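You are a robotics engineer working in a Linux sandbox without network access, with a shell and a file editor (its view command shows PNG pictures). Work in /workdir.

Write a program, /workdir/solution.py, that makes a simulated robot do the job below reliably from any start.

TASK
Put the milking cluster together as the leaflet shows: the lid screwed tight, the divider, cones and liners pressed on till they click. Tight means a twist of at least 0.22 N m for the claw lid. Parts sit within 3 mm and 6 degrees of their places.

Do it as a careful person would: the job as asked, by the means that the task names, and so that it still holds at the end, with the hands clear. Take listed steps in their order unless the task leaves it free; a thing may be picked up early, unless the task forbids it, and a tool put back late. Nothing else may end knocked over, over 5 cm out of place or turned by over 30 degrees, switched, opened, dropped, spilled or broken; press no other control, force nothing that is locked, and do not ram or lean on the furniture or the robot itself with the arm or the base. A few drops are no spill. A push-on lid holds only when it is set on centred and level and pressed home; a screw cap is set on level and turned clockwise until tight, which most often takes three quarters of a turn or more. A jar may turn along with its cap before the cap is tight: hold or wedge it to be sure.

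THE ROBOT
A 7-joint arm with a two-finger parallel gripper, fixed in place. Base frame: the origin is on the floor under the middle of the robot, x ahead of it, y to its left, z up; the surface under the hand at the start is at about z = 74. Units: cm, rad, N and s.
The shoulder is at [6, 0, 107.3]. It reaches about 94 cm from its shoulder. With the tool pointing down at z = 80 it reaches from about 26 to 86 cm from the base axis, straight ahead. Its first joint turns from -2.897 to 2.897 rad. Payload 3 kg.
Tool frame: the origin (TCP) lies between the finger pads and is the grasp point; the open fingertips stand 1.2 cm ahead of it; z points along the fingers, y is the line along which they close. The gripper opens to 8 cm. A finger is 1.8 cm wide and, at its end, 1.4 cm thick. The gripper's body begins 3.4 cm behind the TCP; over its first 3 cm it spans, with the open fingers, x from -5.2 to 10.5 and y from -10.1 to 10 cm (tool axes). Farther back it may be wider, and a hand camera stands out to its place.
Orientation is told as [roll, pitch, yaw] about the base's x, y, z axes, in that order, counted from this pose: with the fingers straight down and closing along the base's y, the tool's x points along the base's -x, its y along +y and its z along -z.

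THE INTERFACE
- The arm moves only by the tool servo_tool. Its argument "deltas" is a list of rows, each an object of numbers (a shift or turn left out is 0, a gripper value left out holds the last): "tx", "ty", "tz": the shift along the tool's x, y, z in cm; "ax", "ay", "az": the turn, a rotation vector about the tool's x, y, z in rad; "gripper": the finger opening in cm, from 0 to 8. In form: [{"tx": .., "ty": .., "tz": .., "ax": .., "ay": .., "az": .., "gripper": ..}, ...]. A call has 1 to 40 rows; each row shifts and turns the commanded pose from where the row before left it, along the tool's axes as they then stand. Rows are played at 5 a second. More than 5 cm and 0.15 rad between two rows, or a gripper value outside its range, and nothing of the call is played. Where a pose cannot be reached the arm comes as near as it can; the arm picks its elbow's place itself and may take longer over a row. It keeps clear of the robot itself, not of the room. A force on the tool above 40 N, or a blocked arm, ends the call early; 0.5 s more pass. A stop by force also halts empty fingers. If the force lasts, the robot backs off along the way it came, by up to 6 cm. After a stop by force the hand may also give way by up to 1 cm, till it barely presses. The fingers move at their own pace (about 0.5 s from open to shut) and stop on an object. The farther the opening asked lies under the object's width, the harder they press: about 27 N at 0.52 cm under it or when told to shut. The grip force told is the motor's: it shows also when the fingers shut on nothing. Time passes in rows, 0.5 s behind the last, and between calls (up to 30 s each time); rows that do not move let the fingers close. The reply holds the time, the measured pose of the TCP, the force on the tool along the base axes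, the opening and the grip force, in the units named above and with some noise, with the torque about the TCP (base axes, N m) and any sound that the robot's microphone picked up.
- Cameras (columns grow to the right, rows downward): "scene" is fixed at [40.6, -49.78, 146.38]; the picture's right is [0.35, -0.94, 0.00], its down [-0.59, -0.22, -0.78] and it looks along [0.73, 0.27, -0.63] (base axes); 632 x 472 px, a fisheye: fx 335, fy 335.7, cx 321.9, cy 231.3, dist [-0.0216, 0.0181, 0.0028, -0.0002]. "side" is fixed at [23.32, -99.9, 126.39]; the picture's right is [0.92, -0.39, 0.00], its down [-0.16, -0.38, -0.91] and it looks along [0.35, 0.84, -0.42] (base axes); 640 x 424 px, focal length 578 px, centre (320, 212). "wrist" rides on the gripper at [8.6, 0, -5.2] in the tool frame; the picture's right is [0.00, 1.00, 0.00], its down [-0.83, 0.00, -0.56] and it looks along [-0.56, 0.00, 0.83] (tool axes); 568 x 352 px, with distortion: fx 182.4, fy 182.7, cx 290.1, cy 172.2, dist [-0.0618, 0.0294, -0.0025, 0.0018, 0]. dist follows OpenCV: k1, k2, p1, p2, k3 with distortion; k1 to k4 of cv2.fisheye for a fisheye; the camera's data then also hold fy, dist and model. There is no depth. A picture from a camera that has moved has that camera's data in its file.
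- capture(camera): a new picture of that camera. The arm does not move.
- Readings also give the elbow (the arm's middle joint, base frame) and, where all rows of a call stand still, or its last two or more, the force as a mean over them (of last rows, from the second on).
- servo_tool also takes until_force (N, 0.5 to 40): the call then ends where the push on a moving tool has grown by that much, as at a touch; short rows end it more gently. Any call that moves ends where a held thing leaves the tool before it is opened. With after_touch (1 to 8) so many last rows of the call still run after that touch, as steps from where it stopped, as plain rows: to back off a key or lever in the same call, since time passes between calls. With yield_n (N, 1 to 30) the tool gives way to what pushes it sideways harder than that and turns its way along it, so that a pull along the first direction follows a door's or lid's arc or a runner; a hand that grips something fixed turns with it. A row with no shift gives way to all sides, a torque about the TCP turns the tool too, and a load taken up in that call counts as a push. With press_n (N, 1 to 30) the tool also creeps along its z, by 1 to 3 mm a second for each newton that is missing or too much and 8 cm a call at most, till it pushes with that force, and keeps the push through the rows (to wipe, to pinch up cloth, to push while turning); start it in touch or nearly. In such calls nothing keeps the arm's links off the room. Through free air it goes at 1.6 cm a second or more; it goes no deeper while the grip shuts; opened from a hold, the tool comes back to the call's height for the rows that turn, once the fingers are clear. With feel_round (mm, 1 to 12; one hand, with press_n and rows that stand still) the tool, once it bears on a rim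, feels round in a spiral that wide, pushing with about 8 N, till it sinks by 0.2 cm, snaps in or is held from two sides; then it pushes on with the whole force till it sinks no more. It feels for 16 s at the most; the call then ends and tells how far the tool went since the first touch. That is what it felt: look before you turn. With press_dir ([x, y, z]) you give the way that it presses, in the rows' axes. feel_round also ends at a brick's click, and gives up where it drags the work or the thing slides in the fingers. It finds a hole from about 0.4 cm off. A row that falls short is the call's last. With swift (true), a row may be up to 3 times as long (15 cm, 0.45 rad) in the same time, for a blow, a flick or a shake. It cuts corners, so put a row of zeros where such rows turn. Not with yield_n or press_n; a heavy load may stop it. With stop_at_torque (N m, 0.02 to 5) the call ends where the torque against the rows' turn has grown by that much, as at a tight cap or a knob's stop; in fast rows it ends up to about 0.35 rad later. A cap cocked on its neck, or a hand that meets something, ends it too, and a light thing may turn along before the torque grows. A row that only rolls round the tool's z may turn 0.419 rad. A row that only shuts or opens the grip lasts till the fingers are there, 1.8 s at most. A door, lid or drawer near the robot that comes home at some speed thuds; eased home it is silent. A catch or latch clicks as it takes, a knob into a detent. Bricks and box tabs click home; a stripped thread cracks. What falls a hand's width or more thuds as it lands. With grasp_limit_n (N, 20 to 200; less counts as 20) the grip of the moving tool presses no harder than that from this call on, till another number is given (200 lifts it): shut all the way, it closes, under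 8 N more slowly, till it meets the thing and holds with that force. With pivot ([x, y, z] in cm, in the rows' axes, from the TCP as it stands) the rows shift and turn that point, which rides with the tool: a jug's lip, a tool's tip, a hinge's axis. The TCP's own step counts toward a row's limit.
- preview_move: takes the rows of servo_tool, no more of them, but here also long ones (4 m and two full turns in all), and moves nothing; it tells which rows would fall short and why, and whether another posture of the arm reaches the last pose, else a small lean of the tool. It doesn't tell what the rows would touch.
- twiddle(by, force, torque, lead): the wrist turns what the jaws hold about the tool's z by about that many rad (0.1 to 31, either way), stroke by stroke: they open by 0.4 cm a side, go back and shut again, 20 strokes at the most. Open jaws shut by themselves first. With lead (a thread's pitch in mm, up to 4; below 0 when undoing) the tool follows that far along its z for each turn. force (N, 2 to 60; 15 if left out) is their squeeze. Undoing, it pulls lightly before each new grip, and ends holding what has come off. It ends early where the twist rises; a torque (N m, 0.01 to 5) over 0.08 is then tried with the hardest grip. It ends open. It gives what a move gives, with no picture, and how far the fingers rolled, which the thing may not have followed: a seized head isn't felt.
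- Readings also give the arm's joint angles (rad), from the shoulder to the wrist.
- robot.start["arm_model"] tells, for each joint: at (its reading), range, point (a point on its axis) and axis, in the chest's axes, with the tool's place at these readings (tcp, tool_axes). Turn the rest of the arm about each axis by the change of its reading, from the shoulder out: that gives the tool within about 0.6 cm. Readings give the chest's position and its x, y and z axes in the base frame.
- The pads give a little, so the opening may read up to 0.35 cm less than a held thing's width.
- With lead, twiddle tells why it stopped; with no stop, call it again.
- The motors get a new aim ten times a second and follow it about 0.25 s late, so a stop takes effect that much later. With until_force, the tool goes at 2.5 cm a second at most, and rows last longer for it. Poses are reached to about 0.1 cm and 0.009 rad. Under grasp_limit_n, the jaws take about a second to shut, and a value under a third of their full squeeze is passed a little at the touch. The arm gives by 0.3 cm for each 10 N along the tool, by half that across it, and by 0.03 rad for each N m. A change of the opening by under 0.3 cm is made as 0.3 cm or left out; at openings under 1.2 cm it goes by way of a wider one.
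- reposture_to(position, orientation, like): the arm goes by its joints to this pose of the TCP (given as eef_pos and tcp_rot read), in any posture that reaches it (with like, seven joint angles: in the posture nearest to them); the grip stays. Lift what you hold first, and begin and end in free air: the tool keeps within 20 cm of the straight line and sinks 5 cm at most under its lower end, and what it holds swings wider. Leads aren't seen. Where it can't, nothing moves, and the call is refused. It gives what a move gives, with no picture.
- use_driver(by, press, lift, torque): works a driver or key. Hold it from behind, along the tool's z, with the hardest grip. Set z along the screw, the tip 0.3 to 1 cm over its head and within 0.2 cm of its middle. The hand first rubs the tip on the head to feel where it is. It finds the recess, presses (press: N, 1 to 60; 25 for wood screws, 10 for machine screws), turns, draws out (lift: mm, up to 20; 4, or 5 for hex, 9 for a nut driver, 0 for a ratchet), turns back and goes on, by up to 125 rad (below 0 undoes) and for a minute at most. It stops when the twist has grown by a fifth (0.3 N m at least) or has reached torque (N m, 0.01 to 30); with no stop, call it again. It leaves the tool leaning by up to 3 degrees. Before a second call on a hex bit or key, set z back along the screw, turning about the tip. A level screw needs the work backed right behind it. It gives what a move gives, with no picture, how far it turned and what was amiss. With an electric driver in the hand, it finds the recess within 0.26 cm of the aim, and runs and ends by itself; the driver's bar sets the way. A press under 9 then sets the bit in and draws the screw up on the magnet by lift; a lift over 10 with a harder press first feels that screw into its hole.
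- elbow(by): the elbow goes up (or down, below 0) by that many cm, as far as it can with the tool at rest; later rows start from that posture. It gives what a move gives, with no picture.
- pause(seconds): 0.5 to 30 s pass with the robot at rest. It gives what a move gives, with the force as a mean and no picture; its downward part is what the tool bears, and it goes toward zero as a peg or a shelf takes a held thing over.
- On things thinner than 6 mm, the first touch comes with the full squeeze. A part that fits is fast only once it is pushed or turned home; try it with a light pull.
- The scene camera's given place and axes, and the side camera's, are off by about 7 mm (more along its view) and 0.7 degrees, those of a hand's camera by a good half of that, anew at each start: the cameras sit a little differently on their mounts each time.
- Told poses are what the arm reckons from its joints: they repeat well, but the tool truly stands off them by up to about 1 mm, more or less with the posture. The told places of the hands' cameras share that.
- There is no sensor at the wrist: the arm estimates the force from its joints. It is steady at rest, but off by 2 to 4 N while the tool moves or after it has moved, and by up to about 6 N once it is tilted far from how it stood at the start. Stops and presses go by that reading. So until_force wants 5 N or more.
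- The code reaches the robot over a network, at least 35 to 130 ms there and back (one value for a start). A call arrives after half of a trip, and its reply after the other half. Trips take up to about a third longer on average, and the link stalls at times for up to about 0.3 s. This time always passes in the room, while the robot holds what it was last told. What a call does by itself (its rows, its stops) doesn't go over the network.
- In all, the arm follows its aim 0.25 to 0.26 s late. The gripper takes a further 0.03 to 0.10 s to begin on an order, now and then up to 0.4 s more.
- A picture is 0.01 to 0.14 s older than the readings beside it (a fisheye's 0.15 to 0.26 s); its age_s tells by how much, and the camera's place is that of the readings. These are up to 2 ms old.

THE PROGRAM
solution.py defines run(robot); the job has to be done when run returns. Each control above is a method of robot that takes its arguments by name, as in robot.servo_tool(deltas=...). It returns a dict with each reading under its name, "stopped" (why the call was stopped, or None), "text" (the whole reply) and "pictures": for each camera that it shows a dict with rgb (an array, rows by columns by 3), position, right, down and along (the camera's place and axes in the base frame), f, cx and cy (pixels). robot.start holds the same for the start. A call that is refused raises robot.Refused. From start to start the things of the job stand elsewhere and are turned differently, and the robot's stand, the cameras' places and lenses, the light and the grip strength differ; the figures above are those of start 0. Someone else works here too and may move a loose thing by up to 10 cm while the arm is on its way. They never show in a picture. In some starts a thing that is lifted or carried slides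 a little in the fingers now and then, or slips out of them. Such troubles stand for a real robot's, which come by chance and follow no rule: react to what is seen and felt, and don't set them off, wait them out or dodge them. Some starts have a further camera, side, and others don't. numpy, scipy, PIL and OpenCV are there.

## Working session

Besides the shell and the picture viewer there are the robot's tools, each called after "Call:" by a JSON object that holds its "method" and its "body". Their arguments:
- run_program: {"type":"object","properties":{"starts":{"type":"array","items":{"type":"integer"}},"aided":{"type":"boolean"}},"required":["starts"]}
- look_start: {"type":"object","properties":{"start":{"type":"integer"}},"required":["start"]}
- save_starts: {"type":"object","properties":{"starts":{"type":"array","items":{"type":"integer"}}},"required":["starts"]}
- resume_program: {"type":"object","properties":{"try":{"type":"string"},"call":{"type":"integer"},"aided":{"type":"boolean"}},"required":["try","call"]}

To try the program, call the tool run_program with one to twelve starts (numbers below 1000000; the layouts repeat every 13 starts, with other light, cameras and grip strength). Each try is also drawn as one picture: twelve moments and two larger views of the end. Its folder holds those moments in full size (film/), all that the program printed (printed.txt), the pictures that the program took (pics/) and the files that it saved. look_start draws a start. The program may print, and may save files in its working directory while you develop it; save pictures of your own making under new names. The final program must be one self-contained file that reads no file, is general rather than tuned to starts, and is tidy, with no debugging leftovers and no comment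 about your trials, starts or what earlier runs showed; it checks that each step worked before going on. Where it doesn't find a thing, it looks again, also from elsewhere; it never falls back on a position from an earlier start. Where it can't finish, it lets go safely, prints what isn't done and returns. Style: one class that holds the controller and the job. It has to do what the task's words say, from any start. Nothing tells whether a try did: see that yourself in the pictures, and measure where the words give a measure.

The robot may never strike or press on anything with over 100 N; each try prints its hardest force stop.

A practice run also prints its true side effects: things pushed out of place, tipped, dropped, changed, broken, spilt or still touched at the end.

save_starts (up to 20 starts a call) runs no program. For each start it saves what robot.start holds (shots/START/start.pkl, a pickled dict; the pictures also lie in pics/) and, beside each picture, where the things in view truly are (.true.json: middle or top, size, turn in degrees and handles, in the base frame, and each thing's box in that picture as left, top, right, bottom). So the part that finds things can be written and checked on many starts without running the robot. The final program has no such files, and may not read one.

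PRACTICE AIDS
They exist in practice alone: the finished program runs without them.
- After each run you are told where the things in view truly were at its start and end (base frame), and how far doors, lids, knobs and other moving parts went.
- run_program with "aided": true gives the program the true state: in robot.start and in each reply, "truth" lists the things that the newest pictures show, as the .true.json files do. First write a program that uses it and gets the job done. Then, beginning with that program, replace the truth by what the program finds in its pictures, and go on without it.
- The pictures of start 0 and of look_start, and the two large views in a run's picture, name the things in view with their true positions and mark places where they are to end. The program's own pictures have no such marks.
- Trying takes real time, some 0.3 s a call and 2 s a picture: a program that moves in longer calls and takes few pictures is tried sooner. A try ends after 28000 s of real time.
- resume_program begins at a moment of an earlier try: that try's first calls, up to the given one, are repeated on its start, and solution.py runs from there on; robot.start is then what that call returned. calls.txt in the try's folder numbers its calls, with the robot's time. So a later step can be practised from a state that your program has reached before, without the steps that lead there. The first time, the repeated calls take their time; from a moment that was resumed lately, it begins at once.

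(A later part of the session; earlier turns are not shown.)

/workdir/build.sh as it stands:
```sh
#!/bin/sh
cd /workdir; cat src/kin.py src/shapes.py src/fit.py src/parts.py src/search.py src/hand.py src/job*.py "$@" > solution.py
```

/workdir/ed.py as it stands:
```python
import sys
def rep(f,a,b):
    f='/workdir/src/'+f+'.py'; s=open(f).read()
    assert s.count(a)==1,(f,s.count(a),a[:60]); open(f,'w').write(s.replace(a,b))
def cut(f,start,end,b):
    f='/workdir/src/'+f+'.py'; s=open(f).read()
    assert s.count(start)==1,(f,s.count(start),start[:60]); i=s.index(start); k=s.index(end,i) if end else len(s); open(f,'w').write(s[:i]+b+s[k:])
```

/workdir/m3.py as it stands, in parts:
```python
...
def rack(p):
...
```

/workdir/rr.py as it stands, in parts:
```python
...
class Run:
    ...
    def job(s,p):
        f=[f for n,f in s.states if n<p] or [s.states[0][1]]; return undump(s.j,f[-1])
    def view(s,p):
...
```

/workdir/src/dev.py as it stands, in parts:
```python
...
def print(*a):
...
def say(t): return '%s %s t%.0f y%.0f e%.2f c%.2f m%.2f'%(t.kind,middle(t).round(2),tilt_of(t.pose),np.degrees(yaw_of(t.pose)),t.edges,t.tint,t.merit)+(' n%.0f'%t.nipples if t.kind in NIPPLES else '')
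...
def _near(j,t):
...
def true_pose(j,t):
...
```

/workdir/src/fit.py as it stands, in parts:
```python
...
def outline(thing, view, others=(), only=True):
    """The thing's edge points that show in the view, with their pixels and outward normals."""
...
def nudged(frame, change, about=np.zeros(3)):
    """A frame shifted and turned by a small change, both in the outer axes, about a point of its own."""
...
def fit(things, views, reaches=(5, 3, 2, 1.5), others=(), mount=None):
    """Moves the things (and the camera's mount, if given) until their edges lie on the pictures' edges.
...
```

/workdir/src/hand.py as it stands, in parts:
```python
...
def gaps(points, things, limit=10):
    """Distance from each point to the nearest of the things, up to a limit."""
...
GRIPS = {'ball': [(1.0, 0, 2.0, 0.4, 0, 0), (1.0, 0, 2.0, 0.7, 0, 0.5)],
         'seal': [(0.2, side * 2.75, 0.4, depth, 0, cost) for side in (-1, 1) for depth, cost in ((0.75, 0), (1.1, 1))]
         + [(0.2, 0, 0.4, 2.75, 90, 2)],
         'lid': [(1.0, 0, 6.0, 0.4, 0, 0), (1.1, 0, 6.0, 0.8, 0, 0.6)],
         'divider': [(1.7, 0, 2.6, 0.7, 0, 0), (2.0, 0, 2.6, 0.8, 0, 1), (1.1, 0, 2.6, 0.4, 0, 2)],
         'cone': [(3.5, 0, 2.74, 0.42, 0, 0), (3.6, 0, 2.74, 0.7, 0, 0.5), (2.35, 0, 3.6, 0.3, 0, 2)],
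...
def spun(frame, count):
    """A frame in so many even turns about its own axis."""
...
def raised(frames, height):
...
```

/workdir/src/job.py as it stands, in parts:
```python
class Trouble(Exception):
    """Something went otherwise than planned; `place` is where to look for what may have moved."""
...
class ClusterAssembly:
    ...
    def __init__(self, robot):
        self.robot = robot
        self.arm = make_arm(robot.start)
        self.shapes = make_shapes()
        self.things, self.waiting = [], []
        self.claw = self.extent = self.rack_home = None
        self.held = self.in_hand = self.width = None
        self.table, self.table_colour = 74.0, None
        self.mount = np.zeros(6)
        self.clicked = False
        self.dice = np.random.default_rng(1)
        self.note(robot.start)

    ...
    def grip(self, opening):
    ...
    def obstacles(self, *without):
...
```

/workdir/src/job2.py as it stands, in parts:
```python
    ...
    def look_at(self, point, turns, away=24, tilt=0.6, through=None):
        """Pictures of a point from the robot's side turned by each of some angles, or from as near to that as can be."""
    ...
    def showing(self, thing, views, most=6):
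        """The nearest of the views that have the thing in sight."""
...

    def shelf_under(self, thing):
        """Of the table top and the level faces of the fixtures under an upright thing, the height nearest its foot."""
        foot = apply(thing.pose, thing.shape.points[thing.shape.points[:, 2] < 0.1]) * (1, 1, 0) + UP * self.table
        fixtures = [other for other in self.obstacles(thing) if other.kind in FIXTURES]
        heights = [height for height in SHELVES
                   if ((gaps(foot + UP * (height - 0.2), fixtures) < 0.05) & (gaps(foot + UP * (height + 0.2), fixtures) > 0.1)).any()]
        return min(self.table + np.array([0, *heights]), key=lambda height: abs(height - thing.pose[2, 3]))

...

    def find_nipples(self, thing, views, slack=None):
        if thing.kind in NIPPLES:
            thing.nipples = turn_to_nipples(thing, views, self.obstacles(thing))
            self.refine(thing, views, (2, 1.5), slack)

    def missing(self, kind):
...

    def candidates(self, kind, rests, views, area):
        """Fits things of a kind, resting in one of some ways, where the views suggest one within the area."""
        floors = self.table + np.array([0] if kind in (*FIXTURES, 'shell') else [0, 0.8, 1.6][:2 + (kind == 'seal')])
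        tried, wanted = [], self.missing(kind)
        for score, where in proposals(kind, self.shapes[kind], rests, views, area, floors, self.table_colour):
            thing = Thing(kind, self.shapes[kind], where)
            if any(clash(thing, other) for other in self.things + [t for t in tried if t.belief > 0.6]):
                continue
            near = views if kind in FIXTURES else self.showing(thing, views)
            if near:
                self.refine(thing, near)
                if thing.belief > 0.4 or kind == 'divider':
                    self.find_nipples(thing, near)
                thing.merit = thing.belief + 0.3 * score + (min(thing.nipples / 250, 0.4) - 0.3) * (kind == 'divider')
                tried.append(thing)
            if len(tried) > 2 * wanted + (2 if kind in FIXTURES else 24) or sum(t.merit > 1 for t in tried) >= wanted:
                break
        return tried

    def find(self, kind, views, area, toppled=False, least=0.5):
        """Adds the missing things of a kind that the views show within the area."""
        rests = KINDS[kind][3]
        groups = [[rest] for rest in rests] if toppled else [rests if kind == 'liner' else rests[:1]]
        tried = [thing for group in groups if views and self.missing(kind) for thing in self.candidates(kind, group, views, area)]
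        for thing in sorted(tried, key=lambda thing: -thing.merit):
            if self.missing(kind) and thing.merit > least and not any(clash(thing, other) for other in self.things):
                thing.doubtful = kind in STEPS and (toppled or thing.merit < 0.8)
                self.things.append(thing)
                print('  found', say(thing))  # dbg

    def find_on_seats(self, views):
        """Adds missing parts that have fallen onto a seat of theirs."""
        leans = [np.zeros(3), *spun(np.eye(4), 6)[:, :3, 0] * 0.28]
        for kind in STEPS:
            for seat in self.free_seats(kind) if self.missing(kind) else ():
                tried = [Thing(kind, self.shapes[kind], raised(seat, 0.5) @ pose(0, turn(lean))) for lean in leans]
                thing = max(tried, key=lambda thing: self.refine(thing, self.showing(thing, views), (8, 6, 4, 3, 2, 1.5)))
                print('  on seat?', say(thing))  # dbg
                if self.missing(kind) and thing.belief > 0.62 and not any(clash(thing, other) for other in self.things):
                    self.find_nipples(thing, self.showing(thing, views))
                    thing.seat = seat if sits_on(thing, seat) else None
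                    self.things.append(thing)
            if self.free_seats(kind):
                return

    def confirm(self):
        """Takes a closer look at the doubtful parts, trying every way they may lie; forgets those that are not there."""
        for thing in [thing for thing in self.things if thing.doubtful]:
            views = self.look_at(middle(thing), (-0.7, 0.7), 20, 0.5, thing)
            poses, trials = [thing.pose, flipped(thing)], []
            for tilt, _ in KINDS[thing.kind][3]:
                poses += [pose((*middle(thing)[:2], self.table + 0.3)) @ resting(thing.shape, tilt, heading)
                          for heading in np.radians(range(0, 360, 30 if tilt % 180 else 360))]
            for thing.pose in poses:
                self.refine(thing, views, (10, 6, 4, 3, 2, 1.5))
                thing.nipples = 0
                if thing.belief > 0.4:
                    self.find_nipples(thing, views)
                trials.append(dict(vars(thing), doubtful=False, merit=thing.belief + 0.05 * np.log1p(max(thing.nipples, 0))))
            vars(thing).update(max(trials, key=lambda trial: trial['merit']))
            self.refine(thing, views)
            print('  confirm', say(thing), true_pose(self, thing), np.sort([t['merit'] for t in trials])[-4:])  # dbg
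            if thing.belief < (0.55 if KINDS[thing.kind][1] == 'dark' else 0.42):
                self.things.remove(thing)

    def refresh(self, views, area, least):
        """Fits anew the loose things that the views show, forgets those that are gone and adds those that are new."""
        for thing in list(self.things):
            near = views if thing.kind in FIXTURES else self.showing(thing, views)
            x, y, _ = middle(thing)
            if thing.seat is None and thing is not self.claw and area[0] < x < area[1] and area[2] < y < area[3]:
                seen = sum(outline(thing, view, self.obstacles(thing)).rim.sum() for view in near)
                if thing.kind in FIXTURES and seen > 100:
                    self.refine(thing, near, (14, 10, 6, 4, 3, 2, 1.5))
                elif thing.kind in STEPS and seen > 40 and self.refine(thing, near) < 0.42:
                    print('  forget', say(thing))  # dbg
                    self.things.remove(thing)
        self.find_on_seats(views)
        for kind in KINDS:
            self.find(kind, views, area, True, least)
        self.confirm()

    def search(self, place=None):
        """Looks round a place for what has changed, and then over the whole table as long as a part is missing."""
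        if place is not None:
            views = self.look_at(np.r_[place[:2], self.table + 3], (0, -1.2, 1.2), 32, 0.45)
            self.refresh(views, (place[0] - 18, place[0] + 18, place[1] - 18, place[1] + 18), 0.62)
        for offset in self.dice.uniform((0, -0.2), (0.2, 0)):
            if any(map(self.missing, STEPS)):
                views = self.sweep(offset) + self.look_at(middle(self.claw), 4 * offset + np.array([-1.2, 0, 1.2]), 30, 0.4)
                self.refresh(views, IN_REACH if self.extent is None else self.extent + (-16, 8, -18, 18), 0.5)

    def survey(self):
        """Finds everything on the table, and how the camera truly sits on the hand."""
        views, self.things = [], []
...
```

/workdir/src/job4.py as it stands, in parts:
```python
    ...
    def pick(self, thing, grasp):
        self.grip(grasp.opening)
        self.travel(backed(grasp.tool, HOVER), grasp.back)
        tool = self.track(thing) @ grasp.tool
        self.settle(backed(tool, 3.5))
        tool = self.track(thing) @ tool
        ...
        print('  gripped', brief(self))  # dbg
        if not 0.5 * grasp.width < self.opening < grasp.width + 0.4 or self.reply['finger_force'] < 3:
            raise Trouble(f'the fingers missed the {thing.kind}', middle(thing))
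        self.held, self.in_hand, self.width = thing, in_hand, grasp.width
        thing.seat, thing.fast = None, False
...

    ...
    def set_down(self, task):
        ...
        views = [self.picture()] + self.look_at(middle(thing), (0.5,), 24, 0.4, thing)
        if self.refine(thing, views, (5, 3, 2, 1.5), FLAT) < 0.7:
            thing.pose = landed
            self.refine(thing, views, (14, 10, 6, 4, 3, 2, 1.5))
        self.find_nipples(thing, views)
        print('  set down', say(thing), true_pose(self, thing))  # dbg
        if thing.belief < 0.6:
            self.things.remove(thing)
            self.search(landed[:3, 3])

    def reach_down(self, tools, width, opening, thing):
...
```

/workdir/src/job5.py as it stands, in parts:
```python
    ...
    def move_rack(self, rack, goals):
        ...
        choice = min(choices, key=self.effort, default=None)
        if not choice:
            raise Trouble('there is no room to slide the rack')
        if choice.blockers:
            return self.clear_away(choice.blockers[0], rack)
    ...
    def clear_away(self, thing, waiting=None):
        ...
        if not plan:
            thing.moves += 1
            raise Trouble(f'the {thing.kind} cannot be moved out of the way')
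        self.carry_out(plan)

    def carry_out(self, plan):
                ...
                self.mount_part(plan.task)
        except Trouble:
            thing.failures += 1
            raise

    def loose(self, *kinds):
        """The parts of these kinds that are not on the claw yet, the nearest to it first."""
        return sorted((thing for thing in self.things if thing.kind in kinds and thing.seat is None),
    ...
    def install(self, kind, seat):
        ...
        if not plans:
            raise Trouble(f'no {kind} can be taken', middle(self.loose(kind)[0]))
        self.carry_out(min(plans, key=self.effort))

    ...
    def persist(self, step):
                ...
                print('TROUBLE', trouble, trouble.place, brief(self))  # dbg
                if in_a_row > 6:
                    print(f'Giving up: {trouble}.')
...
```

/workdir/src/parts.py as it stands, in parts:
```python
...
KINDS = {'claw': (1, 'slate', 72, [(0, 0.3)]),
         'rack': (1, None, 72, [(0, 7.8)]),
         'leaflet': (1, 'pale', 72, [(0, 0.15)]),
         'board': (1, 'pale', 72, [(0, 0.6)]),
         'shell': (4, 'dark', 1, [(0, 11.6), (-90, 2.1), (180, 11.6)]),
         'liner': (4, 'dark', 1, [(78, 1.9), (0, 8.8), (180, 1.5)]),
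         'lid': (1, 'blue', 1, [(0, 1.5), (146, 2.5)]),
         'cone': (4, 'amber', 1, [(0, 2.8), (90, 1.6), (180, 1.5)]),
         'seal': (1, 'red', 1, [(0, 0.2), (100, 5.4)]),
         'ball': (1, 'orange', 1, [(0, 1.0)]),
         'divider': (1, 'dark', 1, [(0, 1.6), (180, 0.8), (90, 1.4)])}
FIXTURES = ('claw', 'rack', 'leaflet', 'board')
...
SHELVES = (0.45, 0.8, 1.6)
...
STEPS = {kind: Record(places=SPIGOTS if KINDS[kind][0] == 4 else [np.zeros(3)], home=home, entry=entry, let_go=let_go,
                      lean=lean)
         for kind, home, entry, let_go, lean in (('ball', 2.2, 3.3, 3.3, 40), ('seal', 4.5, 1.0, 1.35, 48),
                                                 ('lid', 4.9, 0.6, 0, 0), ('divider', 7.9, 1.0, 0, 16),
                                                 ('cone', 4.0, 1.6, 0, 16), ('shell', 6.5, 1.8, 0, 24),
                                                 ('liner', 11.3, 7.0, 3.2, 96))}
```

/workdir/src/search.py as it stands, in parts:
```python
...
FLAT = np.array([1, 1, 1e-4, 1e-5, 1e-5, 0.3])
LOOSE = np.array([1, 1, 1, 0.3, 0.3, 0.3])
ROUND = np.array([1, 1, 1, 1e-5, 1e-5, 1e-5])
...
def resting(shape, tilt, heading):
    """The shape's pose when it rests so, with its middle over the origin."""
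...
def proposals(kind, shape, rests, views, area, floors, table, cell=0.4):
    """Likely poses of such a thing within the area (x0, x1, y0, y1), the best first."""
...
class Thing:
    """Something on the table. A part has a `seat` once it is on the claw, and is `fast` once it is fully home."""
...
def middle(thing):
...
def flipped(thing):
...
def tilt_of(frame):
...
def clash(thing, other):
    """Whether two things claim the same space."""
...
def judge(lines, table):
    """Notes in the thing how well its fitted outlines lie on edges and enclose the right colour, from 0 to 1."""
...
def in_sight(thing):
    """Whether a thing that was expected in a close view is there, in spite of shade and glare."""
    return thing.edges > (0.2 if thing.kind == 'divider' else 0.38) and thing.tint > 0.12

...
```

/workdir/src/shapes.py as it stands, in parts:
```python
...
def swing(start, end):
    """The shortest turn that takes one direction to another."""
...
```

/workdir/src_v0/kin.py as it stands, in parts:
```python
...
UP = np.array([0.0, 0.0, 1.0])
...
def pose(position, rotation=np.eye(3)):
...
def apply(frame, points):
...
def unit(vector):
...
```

View /workdir/v/a.png

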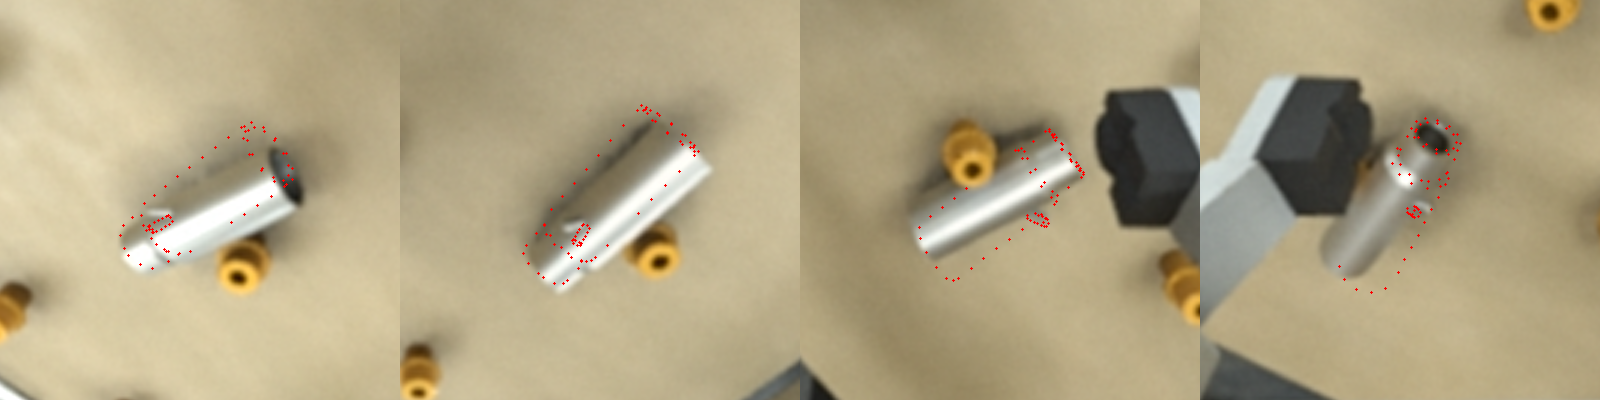

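```bash
cd /workdir && cp -r src src_v1 && cat > p8.py <<'EOF'
from ed import *
cut('job2',"    def shelf_under","    def find_nipples",'''    def rested(self, thing):
        """The nearest pose in which the thing rests in one of its ways, on the table or on a level face of a fixture."""
        tilt = np.radians(min((abs(tilt) for tilt, _ in KINDS[thing.kind][3]), key=lambda tilt: abs(tilt - tilt_of(thing.pose))))
        axis = thing.pose[:3, 2]
        rotation = swing(axis, unit(axis * (1, 1, 0)) * np.sin(tilt) + UP * np.cos(tilt)) @ thing.pose[:3, :3]
        where = pose(middle(thing) - rotation[:, 2] * thing.shape.middle[2], rotation)
        points = apply(where, thing.shape.points)
        lowest = points[:, 2].min()
        foot = points[points[:, 2] < lowest + 0.1] * (1, 1, 0) + UP * self.table
        fixtures = [other for other in self.obstacles(thing) if other.kind in FIXTURES]
        heights = [height for height in SHELVES
                   if ((gaps(foot + UP * (height - 0.2), fixtures) < 0.05) & (gaps(foot + UP * (height + 0.2), fixtures) > 0.1)).any()]
        return raised(where, min(self.table + np.array([0, *heights]) - lowest, key=abs))

    def refine(self, thing, views, reaches=(6, 4, 3, 2, 1.5), slack=None):
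        """Fits a thing's pose to the views, and notes how well it agrees with them.

        Without a slack it is fitted freely, and then taken to rest flat if the views allow that."""
        if not views:
            return 0.0
        usual = FLAT if thing.kind in FIXTURES else ROUND if thing.kind == 'ball' else LOOSE
        thing.slack = usual if slack is None else slack
        judge(fit([thing], views, reaches, self.obstacles(thing)), self.table_colour)
        if thing.kind == 'seal' and tilt_of(thing.pose) > 110:
            thing.pose = flipped(thing)
        if apply(thing.pose, thing.shape.points[thing.shape.piece == 0])[:, 2].min() < self.table - 0.6:
            thing.belief = thing.edges = 0.0
        if slack is None and usual is not FLAT:
            free, thing.pose = Record(**vars(thing)), self.rested(thing)
            off = max(abs(tilt_of(thing.pose) - tilt_of(free.pose)) / 3.5, abs(middle(thing) - middle(free))[2] / 0.35)
            if off > 4 or self.refine(thing, views, reaches[-3:], FLAT) < free.belief - 0.07 and off > 1:
                vars(thing).update(vars(free))
        return thing.belief

    def refine_from(self, thing, views, starts):
        """Fits a resting thing from some poses and from jolts of the best, so that it does not stick on a glint."""
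        trials = []
        for start in [*starts, *[None] * 8]:
            jolt = self.dice.normal(0, (0.5, 0.5, 0, 0, 0, 0.12))
            thing.pose = nudged(trials[-1][1], jolt, thing.shape.middle) if start is None else start
            trials.append((self.refine(thing, views, slack=FLAT), thing.pose))
            trials.sort(key=lambda trial: trial[0])
        thing.pose = trials[-1][1]
        return self.refine(thing, views, (3, 2, 1.5))

''')
cut('job2',"    def candidates","    def find_on_seats",'''    def candidates(self, kind, rests, views, area):
        """Fits things of a kind, resting in one of some ways, where the views suggest one within the area."""
        floors = self.table + np.array([0] if kind in (*FIXTURES, 'shell') else [0, 0.8, 1.6][:2 + (kind == 'seal')])
        tried, wanted = [], self.missing(kind)
        taken = self.things + [other for other in self.dismissed if other.kind == kind]
        for score, where in proposals(kind, self.shapes[kind], rests, views, area, floors, self.table_colour):
            thing = Thing(kind, self.shapes[kind], where)
            if any(clash(thing, other) for other in taken + [t for t in tried if t.belief > 0.6]):
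                continue
            near = views if kind in FIXTURES else self.showing(thing, views)
            if near:
                if self.refine(thing, near) < 0.6 and kind in STEPS and len(tried) < 3:
                    self.refine_from(thing, near, [where, thing.pose])
                if thing.belief > 0.4 or kind == 'divider':
                    self.find_nipples(thing, near)
                thing.merit = thing.belief + 0.3 * score + (min(thing.nipples / 250, 0.4) - 0.3) * (kind == 'divider')
                tried.append(thing)
            if len(tried) > 2 * wanted + (2 if kind in FIXTURES else 24) or sum(t.merit > 1 for t in tried) >= wanted:
                break
        return [thing for thing in tried if not any(clash(thing, other) for other in taken)]

    def find(self, kind, views, area, toppled=False, least=0.5):
        """Adds the missing things of a kind that the views show within the area."""
        rests = KINDS[kind][3]
        groups = [[rest] for rest in rests] if toppled else [rests if kind == 'liner' else rests[:1]]
        tried = [thing for group in groups if views and self.missing(kind) for thing in self.candidates(kind, group, views, area)]
        for thing in sorted(tried, key=lambda thing: -thing.merit):
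            if self.missing(kind) and thing.merit > least and not any(clash(thing, other) for other in self.things):
                thing.doubtful = kind in STEPS and (toppled or thing.merit < 0.8)
                self.things.append(thing)
                print('  found', say(thing))  # dbg

''')
cut('job2',"    def confirm","    def search",'''    def confirm(self):
        """Takes a closer look at the doubtful parts, trying every way they may lie; dismisses those that are not there."""
        for thing in [thing for thing in self.things if thing.doubtful]:
            views = self.look_at(middle(thing), (-0.7, 0.7), 20, 0.5, thing)
            foot = pose((*middle(thing)[:2], apply(self.rested(thing), thing.shape.points)[:, 2].min()))
            trials = []
            for tilt in [None, *(tilt for tilt, _ in KINDS[thing.kind][3])]:
                if tilt is None:
                    self.refine(thing, views, (10, 6, 4, 3, 2, 1.5))
                else:
                    self.refine_from(thing, views, foot @ spun(np.eye(4), 24 if tilt % 180 else 1) @ resting(thing.shape, tilt, 0))
                self.find_nipples(thing, views)
                likely = (thing.slack is FLAT) * 0.07 + (tilt_of(thing.pose) < 10) * 0.04
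                trials.append(dict(vars(thing), doubtful=False, merit=thing.belief + likely + np.clip(thing.nipples / 300, 0, 0.2)))
            vars(thing).update(max(trials, key=lambda trial: trial['merit']))
            print('  confirm', say(thing), true_pose(self, thing), [(round(tilt_of(t['pose'])), round(float(t['merit']), 2)) for t in trials])  # dbg
            if not views or thing.belief < (0.55 if KINDS[thing.kind][1] == 'dark' else 0.42):
                self.dismiss(thing)

    def dismiss(self, thing):
        """Gives up a supposed thing, so that it is looked for elsewhere."""
        self.things.remove(thing)
        self.dismissed.append(thing)

    def refresh(self, views, area, least):
        """Fits anew the loose things that the views show, forgets those that are gone and adds those that are new."""
        for thing in list(self.things):
            near = views if thing.kind in FIXTURES else self.showing(thing, views)
            x, y, _ = middle(thing)
            if thing.seat is None and thing is not self.claw and area[0] < x < area[1] and area[2] < y < area[3]:
                seen = sum(outline(thing, view, self.obstacles(thing)).rim.sum() for view in near)
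                if thing.kind in FIXTURES and seen > 100:
                    self.refine(thing, near, (14, 10, 6, 4, 3, 2, 1.5))
                elif thing.kind in STEPS and seen > 40:
                    thing.doubtful |= self.refine(thing, near) < 0.55 and thing.failures > 0
                    if thing.belief < 0.42:
                        print('  forget', say(thing))  # dbg
                        self.things.remove(thing)
        self.find_on_seats(views)
        self.dismissed = [thing for thing in self.dismissed if thing.failures > 3]
        for _ in range(3):
            count = len(self.dismissed)
            for kind in KINDS:
                self.find(kind, views, area, True, least)
            self.confirm()
            if len(self.dismissed) == count:
                break

''')
rep('job2',"""self.extent + (-16, 8, -18, 18), 0.5)
""","""self.extent + (-16, 8, -18, 18), 0.5)
        if any(map(self.missing, STEPS)):
            self.dismissed = []
""")
rep('job',"self.things, self.waiting = [], []","self.things, self.waiting, self.dismissed = [], [], []")
rep('parts',"[(0, 2.8), (90, 1.6), (180, 1.5)]","[(0, 2.8), (75, 1.6), (105, 1.7), (180, 1.5)]")
rep('parts',"[(0, 1.6), (180, 0.8), (90, 1.4)]","[(0, 1.6), (180, 0.8), (109, 1.5), (56, 1.5)]")
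rep('parts',"[(78, 1.9),","[(77, 1.9),")
rep('search',"return thing.edges > (0.2 if thing.kind == 'divider' else 0.38) and thing.tint > 0.12","return thing.edges > (0.2 if thing.kind == 'divider' else 0.38) and thing.tint > 0.12 or thing.belief > 0.52")
rep('job4',"if not 0.5 * grasp.width < self.opening < grasp.width + 0.4 or self.reply['finger_force'] < 3:",
 "widest = max(grip[2] for grip in GRIPS[thing.kind]) if tilt_of(thing.pose) > 30 else grasp.width\n        if not 0.5 * grasp.width < self.opening < widest + 0.4 or self.reply['finger_force'] < 3:")
rep('job4',"self.held, self.in_hand, self.width = thing, in_hand, grasp.width","self.held, self.in_hand, self.width = thing, in_hand, max(grasp.width, self.opening)")
rep('job4',"""        if thing.belief < 0.6:
            self.things.remove(thing)
            self.search(landed[:3, 3])
""","""        if thing.belief < 0.5 or thing.slack is not FLAT:
            thing.doubtful = True
            self.search(landed[:3, 3])
""")
rep('job4',"""        if self.refine(thing, views, (5, 3, 2, 1.5), FLAT) < 0.7:
            thing.pose = landed
            self.refine(thing, views, (14, 10, 6, 4, 3, 2, 1.5))
        self.find_nipples(thing, views)
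""","""        if self.refine(thing, views, (5, 3, 2, 1.5)) < 0.7:
            self.refine_from(thing, views, [landed, self.rested(thing)])
        self.find_nipples(thing, views)
""")
rep('job5',"""        if not choice:
            raise Trouble('there is no room to slide the rack')""","""        if not choice:
            rack.moves += 2
            raise Trouble('there is no room to shift the rack')""")
rep('job5',"""            thing.moves += 1
            raise Trouble(f'the {thing.kind} cannot be moved out of the way')""","""            thing.moves += 2
            raise Trouble(f'the {thing.kind} cannot be moved out of the way')""")
rep('job5',"""        except Trouble:
            thing.failures += 1
            raise
""","""        except Trouble:
            self.blame(thing, 1)
            raise

    def blame(self, thing, count):
        """Counts failures with a loose part: after some it gets a closer look, after more it is looked for elsewhere."""
        thing.failures += count
        if thing in self.things and thing.seat is None and thing is not self.held:
            thing.doubtful = thing.failures > 1
            if thing.failures > 3:
                self.dismiss(thing)
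""")
rep('job5',"""            raise Trouble(f'no {kind} can be taken', middle(self.loose(kind)[0]))""","""            thing = self.loose(kind)[0]
            self.blame(thing, 2)
            raise Trouble(f'no {kind} can be taken', middle(thing))""")
rep('job5',"if in_a_row > 6:","if in_a_row > 9:")
EOF
python3 p8.py; ./build.sh; cat > t7.py <<'EOF'
exec(open('rr.py').read())
import re
_log=open('/tmp/t7.log','w')
for name in sys.argv[1:]:
  R=Run(name)
  for l in R.log:
    m=re.match(r'\s*\d+ c\d+ p(\d+)\s+confirm (\w+) \[\s*(\S+)\s+(\S+)\s+(\S+)\s*\] t(\d+)',l)
    if not m: continue
    p,kind=int(m[1]),m[2]; c=np.array([float(m[k]) for k in (3,4,5)]); j=R.job(p)
    views=[R.view(p-2),R.view(p-1)]; j.look_at=lambda *a:views; j.robot=Record(last_truth=R.shots[p-1]['truth'])
    j.things=[t for t in j.things if not(t.kind==kind and (t.seat is None or np.linalg.norm(middle(t)-c)<2))]
    for t in j.things: t.doubtful=False
    t=Thing(kind,j.shapes[kind],pose((c[0]+.3,c[1]-.3,74))@resting(j.shapes[kind],int(m[6]),1.)); t.doubtful=True; j.things.append(t)
    t0=time.time(); j.confirm(); _log.flush()
    sys.stdout.write('%s p%d was t%s %.0fs %s %s\n'%(name[:3]+name[-2:],p,m[6],time.time()-t0,'' if t in j.things else 'DISMISSED',re.sub(r'\s+',' ',open('/tmp/t7.log').read().splitlines()[-1][10:])))
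EOF
(python3 t7.py 029_start47 029_start49 028_start34 > /tmp/a.txt 2>&1 &) ; timeout 570 python3 t7.py 029_start44 029_start42 028_start36 028_start42 > /tmp/b.txt 2>&1; cat /tmp/a.txt /tmp/b.txt | cut -c1-230
```

```text
Traceback (most recent call last):
  File "/workdir/t7.py", line 9, in <module>
    p,kind=int(m[1]),m[2]; c=np.array([float(m[k]) for k in (3,4,5)]); j=R.job(p)
                                                                         ~~~~~^^^
  File "<string>", line 13, in job
  File "<string>", line 40, in undump
IndexError: list index out of range  File "/workdir/p8.py", line 168
    ""","""        except Trouble:
        ^^^^^^^^^^^^^^^^^^^^^^^^^^
SyntaxError: invalid syntax. Perhaps you forgot a comma?
```

```bash
cd /workdir && python3 - <<'EOF'
s=open('p8.py').read()
a=s.index('""","""        except Trouble:\n            self.blame')
b=s.index('                self.dismiss(thing)\n""")')
s=s[:a]+'""",\'\'\''+s[a+7:b]+"                self.dismiss(thing)\n''')"+s[b+len('                self.dismiss(thing)\n""")'):]
open('p8.py','w').write(s)
s=open('rr.py').read().replace("f=[f for n,f in s.states if n<p] or [s.states[0][1]]","f=[f for n,f in s.states[1:] if n<p] or [s.states[1][1]]"); open('rr.py','w').write(s)
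EOF
python3 p8.py; ./build.sh; (python3 t7.py 029_start47 029_start49 028_start34 > /tmp/a.txt 2>&1 &) ; timeout 570 python3 t7.py 029_start44 029_start42 028_start36 028_start42 > /tmp/b.txt 2>&1; cat /tmp/a.txt /tmp/b.txt | cut -c1-230
```

```text
02947 p35 was t180 0s  ball [ 64.85 -24.2 74.96] t0 y-3 e0.91 c0.98 m1.05 | true-est [-0.15 0.1 0.04] tilt 25 yaw 38 [(180, 0.94), (0, 1.05)]
02947 p45 was t0 0s  ball [ 65.7 -31.62 74.96] t0 y57 e0.92 c0.98 m1.06 | true-est [-0.1 0.12 0.04] tilt 54 yaw 66 [(0, 1.06), (0, 1.06)]
02947 p61 was t0 2s  seal [ 68.52 -24.83 74.2 ] t0 y0 e0.95 c0.84 m1.01 | true-est [-0.02 0.03 -0. ] tilt 0 yaw -17 [(0, 1.01), (0, 1.01), (100, 0.35)]
02947 p68 was t0 2s  seal [ 63.26 -18.83 74.2 ] t0 y57 e0.97 c0.99 m1.09 | true-est [-0.06 0.03 0. ] tilt 0 yaw -18 [(0, 1.09), (0, 1.09), (100, 0.47)]
02947 p89 was t0 2s  lid [ 66.03 -19.34 76. ] t0 y-26 e0.85 c0.84 m0.96 | true-est [-0.13 0.04 0. ] tilt 0 yaw 71 [(0, 0.95), (0, 0.96), (146, 0.46)]
02947 p107 was t178 4s  divider [ 71.17 -22.48 75.1 ] t180 y173 e0.84 c0.88 m1.13 n64 | true-est [-0.07 0.08 -0. ] tilt 180 yaw 101 [(180, 1.13), (0, 1.0), (180, 1.13), (110, 0.63), (56, 0.6)]
02949 p25 was t0 0s  lid [60.42 31.11 76. ] t0 y57 e0.81 c0.83 m0.93 | true-est [-0.02 -0.11 -0. ] tilt 0 yaw -151 [(0, 0.93), (0, 0.93), (14 confirm ball [54.1 37.89 74.96] t0 y57 e0.89 c0.98 m1.04 | true-est [0. 0.11 0.04] tilt 
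02949 p36 was t0 2s  seal [56.52 37.13 74.2 ] t0 y-15 e0.95 c0.99 m1.08 | true-est [-0.02 0.07 0. ] tilt 0 yaw -131 [(0, 1.07), (0, 1.08), (100, 0.38)]
02949 p57 was t0 3s  lid [66.29 28.07 76. ] t0 y0 e0.75 c0.78 m0.88 | true-est [0.01 0.03 0. ] tilt 0 yaw 8 [(0, 0.87), (0, 0.88), (146, 0.43)]
02949 p70 was t0 4s  divider [71.16 20.05 75.1 ] t0 y62 e0.85 c0.77 m1.12 n76 | true-est [0.04 0.05 0. ] tilt 0 yaw 153 [(0, 1.12), (0, 1.11), (173, 0.97), (110, 0.48), (56, 0.63)]
02949 p87 was t88 3s  shell [88.02 -6.01 77.18] t90 y96 e0.67 c0.67 m0.74 n1 | true-est [-21.21 -19. 3.25] tilt 0 yaw -74 [(90, 0.28), (0, 0.34), (90, 0.74), (180, 0.28)]
02949 p89 was t0 3s  seal [67.22 46.23 74.2 ] t0 y57 e0.87 c0.99 m1.04 | true-est [ 0.08 -0.0 confirm cone [44.86 45.97 76.15] t0 y11 e0.75 c0.56 m0.76 | true-est [-0.06 0.03 -0.05] tilt 0 yaw -45 [(0, 0.75), (0, 0.76), (75, 0.49)
02949 p102 was t76 3s  seal [67.22 46.23 74.2 ] t0 y57 e0.87 c0.99 m1.04 | true-est [ 0.08 -0.0 confirm cone [44.86 45.97 76.15] t0 y11 e0.75 c0.56 m0.76 | confirm lid [65.72 47.32 76. ] t0 y3 e0.78 c0.79 m0.89 | true-est [-0.02 -
02949 p109 was t0 3s  seal [67.22 46.23 74.2 ] t0 y57 e0.87 c0.99 m1.04 | true-est [ 0.08 -0.0 confirm cone [44.86 45.97 76.15] t0 y11 e0.75 c0.56 m0.76 | confirm lid [65.72 47.32 76. ] t0 y3 e0.78 c0.79 m0.89 | true-est [-0.02 -0
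02949 p140 was t90 4s  seal [67.22 46.23 74.2 ] t0 y57 e0.87 c0.99 m1.04 | true-est [ 0.08 -0.0 confirm cone [44.86 45.97 76.15] t0 y11 e0.75 c0.56 m0.76 | confirm lid [65.72 47.32 76. ] t0 y3 e0.78 c0.79 m0.89 | true-est [-0.02 -
02949 p159 was t0 4s  0, 0.53), (180, 0.58), (109, 0.49), (56, 0.33)]
02834 p39 was t8 1s  seal [ 76.18 -34.16 76.91] t100 y104 e0.42 c0.56 m0.55 | true-est [-3.18 0.66 -0.11] tilt 109 yaw 115 [(20, 0.0), (16, 0.0), (100, 0.55)]
02834 p95 was t11 1s  seal [ 76.18 -34.16 76.91] t100 y104 e0.42 c0.5 confirm divider [ 54.18 -40.15 74.87] t4 y-34 e0.72 c0.70 m0.86 n35 | true-est [ 0.02 -0. confirm seal [ 74.1 -34.1 76.91] t100 y37 e0.65 c0.83 m0.80 | true-est
02834 p134 was t21 1s  seal [ 74.8 -33.2 77.36] t100 y-12 e0.50 c0.78 m0.70 | true-est [-1.8 -0.3 -0.56] tilt 109 yaw 115 [(25, 0.44), (0, 0.49), (100, 0.7)]
02834 p153 was t11 1s  seal [ 74.07 -34.47 76.91] t100 y49 e0.55 c0.90 m0.77 | true-est [-1.07 0.97 -0.11] tilt 109 yaw 115 [(20, 0.35), (0, 0.49), (100, 0.77)]
02834 p175 was t12 1s  seal [ 75.04 -33.34 77.36] t100 y-18 e0.54 c0.82 m0.73 | true-est [-2.04 -0.16 -0.56] tilt 109 yaw 115 [(26, 0.0), (0, 0.51), (100, 0.73)]
02944 p20 was t0 4s  seal [ 68.52 -24.83 74.2 ] t0 y0 e0.95 c0.84 m1.01 | true-est [-0.02 0.03 -0. ] tilt 0 yaw -17 [(0, 1.01), (0, 1.01), (100, 0.35)]
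02944 p32 was t0 0s  seal [ 63.26 -18.83 74.2 ] t0 y57 e0.97 c0.99 m1.09 | true-est [-0.06 0.03 0. ] tilt 0 yaw -18 [(0, 1.09), (0, 1.09), (100, 0.47)]
02944 p43 was t0 1s  0 y57 e0.97 c0.99 m1.09 | true-est [-0.06 0.03 0. ] tilt 0 yaw -18 [(0, 1.09), (0, 1.09), (100, 0.47)]
02944 p50 was t4 2s  y-26 e0.85 c0.84 m0.96 | true-est [-0.13 0.04 0. ] tilt 0 yaw 71 [(0, 0.95), (0, 0.96), (146, 0.46)]
02944 p73 was t0 4s  88 m1.13 n64 | true-est [-0.07 0.08 -0. ] tilt 180 yaw 101 [(180, 1.13), (0, 1.0), (180, 1.13), (110, 0.63), (56, 0.6)]
02944 p80 was t0 2s  lid [60.42 31.11 76. ] t0 y57 e0.81 c0.83 m0.93 | true-est [-0.02 -0.11 -0. ] tilt 0 yaw -151 [(0, 0.93), (0, 0.93), (146, 0.52)]
02944 p93 was t0 4s  est [-0.02 0.07 0. ] tilt 0 yaw -131 [(0, 1.07), (0, 1.08), (100, 0.38)]
02944 p106 was t76 3s  aw 8 [(0, 0.87), (0, 0.88), (146, 0.43)]
02944 p113 was t108 3s   (173, 0.97), (110, 0.48), (56, 0.63)]
02942 p30 was t0 0s   3.25] tilt 0 yaw -74 [(90, 0.28), (0, 0.34), (90, 0.74), (180, 0.28)]
02942 p41 was t0 1s  seal [67.22 46.23 74.2 ] t0 y57 e0.87 c0.99 m1.04 | true-est [ 0.08 -0.03 0. ] tilt 0 yaw -121 [(0, 1.04), (0, 1.04), (100, 0.46)]
02942 p57 was t0 2s  seal [67.22 46.23 74.2 ] t0 y57 e0.87 c0.99 m1.04 | true-est [ 0.08 -0.0 confirm cone [44.86 45.97 76.15] t0 y11 e0.75 c0.56 m0.76 | confirm lid [65.72 47.32 76. ] t0 y3 e0.78 c0.79 m0.89 | true-est [-0.02 -0.
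02942 p63 was t0 2s  seal [67.22 46.23 74.2 ] t0 y57 e0.87 c0.99 m1.04 | true-est [ 0.08 -0.0 confirm cone [44.86 45.97 76.15] t0 y11 e0.75 c0.56 m0.76 | confirm lid [65.72 47.32 76. ] t0 y3 e0.78 c0.79 m0.89 | true-est [-0.02 -0.
02942 p81 was t168 4s  seal [67.22 46.23 74.2 ] t0 y57 e0.87 c0.99 m1.04 | true-est [ 0.08 -0.0 confirm cone [44.86 45.97 76.15] t0 y11 e0.75 c0.56 m0.76 | confirm lid [65.72 47.32 76. ] t0 y3 e0.78 c0.79 m0.89 | true-est [-0.02 -
02942 p100 was t170 3s  seal [67.22 46.23 74.2 ] t0 y57 e0.87 c0.99 m1.04 | true-est [ 0.08 -0.0 confirm cone [44.86 45.97 76.15] t0 y11 e0.75 c0.56 m0.76 | confirm lid [65.72 47.32 76. ] t0 y3 e0.78 c0.79 m0.89 | true-est [-0.02 
02942 p119 was t169 4s DISMISSED divider [ 54.24 -40.19 75.1 ] t180 y8 e0.52 c0.50 m0.58 n1 | true-est [-0.04 -0.01 0. ] tilt 0 yaw -28 [(180, 0.45), (0, 0.53), (180, 0.58), (109, 0.49), (56, 0.33)]
02942 p124 was t170 4s  seal [ 76.18 -34.16 76.91] t100 y104 e0.42 c0.5 confirm divider [ 54.18 -40.15 74.87] t4 y-34 e0.72 c0.70 m0.86 n35 | true-est [ 0.02 -0.05 0.23] tilt 0 yaw -28 [(180, 0.72), (4, 0.86), (180, 0.72), (109, 0
02942 p143 was t5 3s DISMISSED , (0, 0.49), (100, 0.7)]
02942 p162 was t73 3s  seal [ 75.04 -33.34 77.36] t100 y-18 e0.54 c0.82 m0.73 | true-est [-2.04 -0.16 -0.56] tilt 109 yaw 115 [(26, 0.0), (0, 0.51), (100, 0.73)]
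02942 p169 was t115 3s DISMISSED cone [71.59 30.03 75.86] t105 y174 e0.58 c0.28 m0.47 | true-est [-0.09 -0.13 -0.06] tilt 105 yaw -109 [(137, 0.27), (0, 0.44), (75, 0.42), (105, 0.47), (180, 0.41)]
02942 p200 was t179 3s  cone [ 60.99 -28.98 76.15] t0 y15 e0.67 c0.90 m0.89 | true-est [-0.09 -0.02 -0.05] tilt 0 yaw 126 [(180, 0.77), (0, 0.89), (75, 0.51), (105, 0.5), (180, 0.75)]
02942 p232 was t109 3s  cone [71.55 30.29 75.86] t105 y174 e0.55 c0.45 m0.57 | true-est [-0.05 -0.09 -0.06] tilt 105 yaw -109 [(105, 0.35), (0, 0.46), (75, 0.5), (105, 0.57), (180, 0.48)]
02942 p256 was t106 3s DISMISSED cone [71.58 30.08 75.69] t75 y168 e0.36 c0.45 m0.47 | true-est [-0.28 -0.08 0.11] tilt 105 yaw -108 [(105, 0.36), (0, 0.45), (75, 0.47), (105, 0.47), (180, 0.42)]
02942 p268 was t109 3s  cone [71.12 29.47 75.69] t75 y-20 e0.46 c0.48 m0.54 | true-est [ 0.08 -0.07 0.11] tilt 105 yaw -108 [(105, 0.36), (0, 0.5), (75, 0.54), (105, 0.54), (180, 0.48)]
02836 p29 was t0 1s  seal [61.56 48.74 74.2 ] t0 y57 e0.96 c0.99 m1.09 | true-est [-0.06 -0.04 0. ] tilt 180 yaw 78 [(0, 1.09), (0, 1.08), (94, 0.48)]
02836 p50 was t0 2s  lid [69.63 29.19 76. ] t0 y-6 e0.83 c0.79 m0.92 | true-est [-0.03 0.01 -0. ] tilt 0 yaw -118 [(0, 0.91), (0, 0.92), (146, 0.5)]
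02836 p57 was t145 2s  lid [59.92 42.23 75.92] t146 y38 e0.79 c0.84 m0.89 | true-est [-0.12 -0.03 -0.02] tilt 144 yaw -51 [(146, 0.89), (6, 0.73), (146, 0.88)]
02836 p59 was t0 3s  cone [62.68 38.33 76.15] t0 y57 e0.72 c0.55 m0.74 | true-est [-0.08 -0.03 -0.05] tilt 0 yaw -93 [(0, 0.74), (0, 0.74), (75, 0.45), (105, 0.5), (180, 0.62)]
02842 p34 was t0 1s  seal [60.36 41.57 74.2 ] t0 y57 e0.90 c0.99 m1.06 | true-est [ 0.04 -0.07 0. ] tilt 180 yaw 22 [(0, 1.06), (0, 1.04), (108, 0.39)]
02842 p50 was t134 2s  lid [71.85 50.88 75.77] t142 y-155 e0.62 c0.61 m0.61 | true-est [ 0.05 -0.08 0.13] tilt 145 yaw -37 [(141, 0.28), (0, 0.47), (142, 0.61)]
02842 p69 was t142 1s  lid [72.22 50.86 75.35] t144 y-149 e0.64 c0.58 m0.61 | true-est [-0.32 -0.06 0.55] tilt 145 yaw -37 [(125, 0.0), (4, 0.42), (144, 0.61)]
```

```bash
cd /workdir && python3 - <<'EOF'
s=open('t7.py').read()
s=s.replace("_log=open('/tmp/t7.log','w')","import io")
s=s[:s.index("    t0=time.time(); j.confirm()")]+'''    _log=io.StringIO(); j.confirm(); o=_log.getvalue().splitlines()[-1][10:]; q=_near(j,t); n+=1
    bad=t not in j.things or not q or np.linalg.norm(q['centre']-middle(t))>(.7 if kind=='shell' else .3) or kind!='ball' and abs((q['tilt']-tilt_of(t.pose)+(90 if kind=='seal' else 999))%(180 if kind=='seal' else 9999)-(90 if kind=='seal' else 999))>8
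    if bad: sys.stdout.write('%s p%d %s %s\\n'%(name[:3]+name[-2:],p,'' if t in j.things else 'DISMISSED',re.sub(r'\\s+',' ',o)))
sys.stdout.write('%d cases\\n'%n)
'''
s=s.replace("for name in sys.argv","n=0\nfor name in sys.argv")
open('t7.py','w').write(s)
EOF
CROP=2 COLS=4 python3 pv.py 029_start42 167 168 254 255 117 118 141 142
```

```text
(no output)
```

View /workdir/v/a.png

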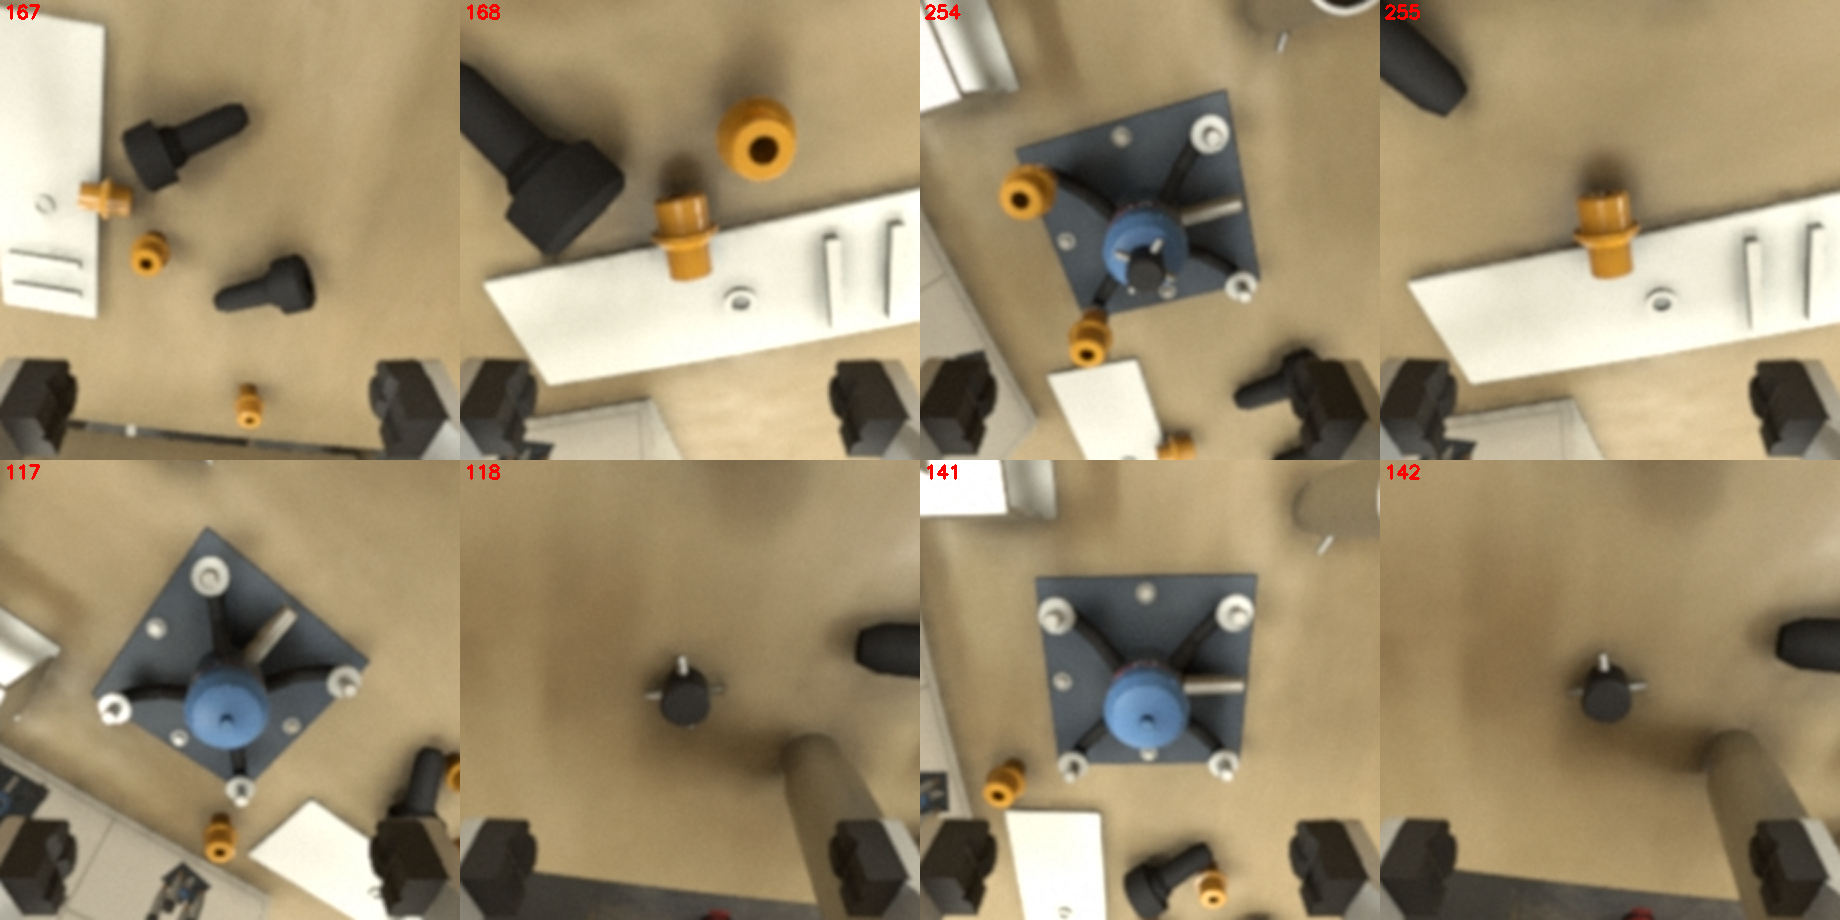

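```bash
cd /workdir && sed -i "s/views=\[R.view(p-2),R.view(p-1)\]/views=[R.view(p-1),R.view(p)]/; s/R.shots\[p-1\]/R.shots[p]/" t7.py && python3 -c "
from ed import *
rep('search','(-0.3 - blue, -0.05 - red - 0.6 * blue)','(-0.3 - blue, 0.06 - red - 0.6 * blue)')" && ./build.sh; (python3 t7.py 029_start47 029_start49 028_start34 > /tmp/a.txt 2>&1 &) ; timeout 570 python3 t7.py 029_start44 029_start42 028_start36 028_start42 > /tmp/b.txt 2>&1; cat /tmp/a.txt /tmp/b.txt | cut -c1-230
```

```text
02949 p87  shell [87.22 -5.96 76.14] t90 y-137 e0.72 c0.72 m0.81 n7 | true-est [-20.12 -19.04 3.38] tilt 0 yaw -74 [(72, 0.33), (0, 0.37), (90, 0.81), (180, 0.3)]
02834 p39  seal [ 74.87 -33.31 74.65] t0 y7 e0.40 c0.59 m0.60 | true-est [-1.87 -0.19 2.15] tilt 109 yaw 115 [(0, 0.58), (0, 0.6), (100, 0.46)]
02834 p95  seal [ 74.64 -33.31 74.65] t0 y-6 e0.40 c0.53 m0.57 | true-est [-1.64 -0.19 2.15] tilt 109 yaw 115 [(20, 0.5), (0, 0.57), (100, 0.41)]
02834 p134  seal [ 74.59 -33.25 74.65] t0 y-8 e0.47 c0.63 m0.65 | true-est [-1.59 -0.25 2.15] tilt 109 yaw 115 [(15, 0.58), (0, 0.65), (100, 0.44)]
02834 p153  seal [ 74.49 -33.12 74.65] t0 y-4 e0.49 c0.55 m0.62 | true-est [-1.49 -0.38 2.15] tilt 109 yaw 115 [(13, 0.55), (0, 0.62), (100, 0.45)]
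02834 p175  seal [ 74.55 -33.28 74.65] t0 y6 e0.46 c0.61 m0.64 | true-est [-1.55 -0.22 2.15] tilt 109 yaw 115 [(0, 0.61), (0, 0.64), (100, 0.51)]
21 cases
02942 p124 DISMISSED divider [ 54.23 -40.04 75.1 ] t0 y-29 e0.55 c0.54 m0.79 n40 | true-est [-0.03 -0.16 0. ] tilt 0 yaw -28 [(180, 0.66), (0, 0.79), (180, 0.67), (109, 0.44), (57, 0.36)]
31 cases
```

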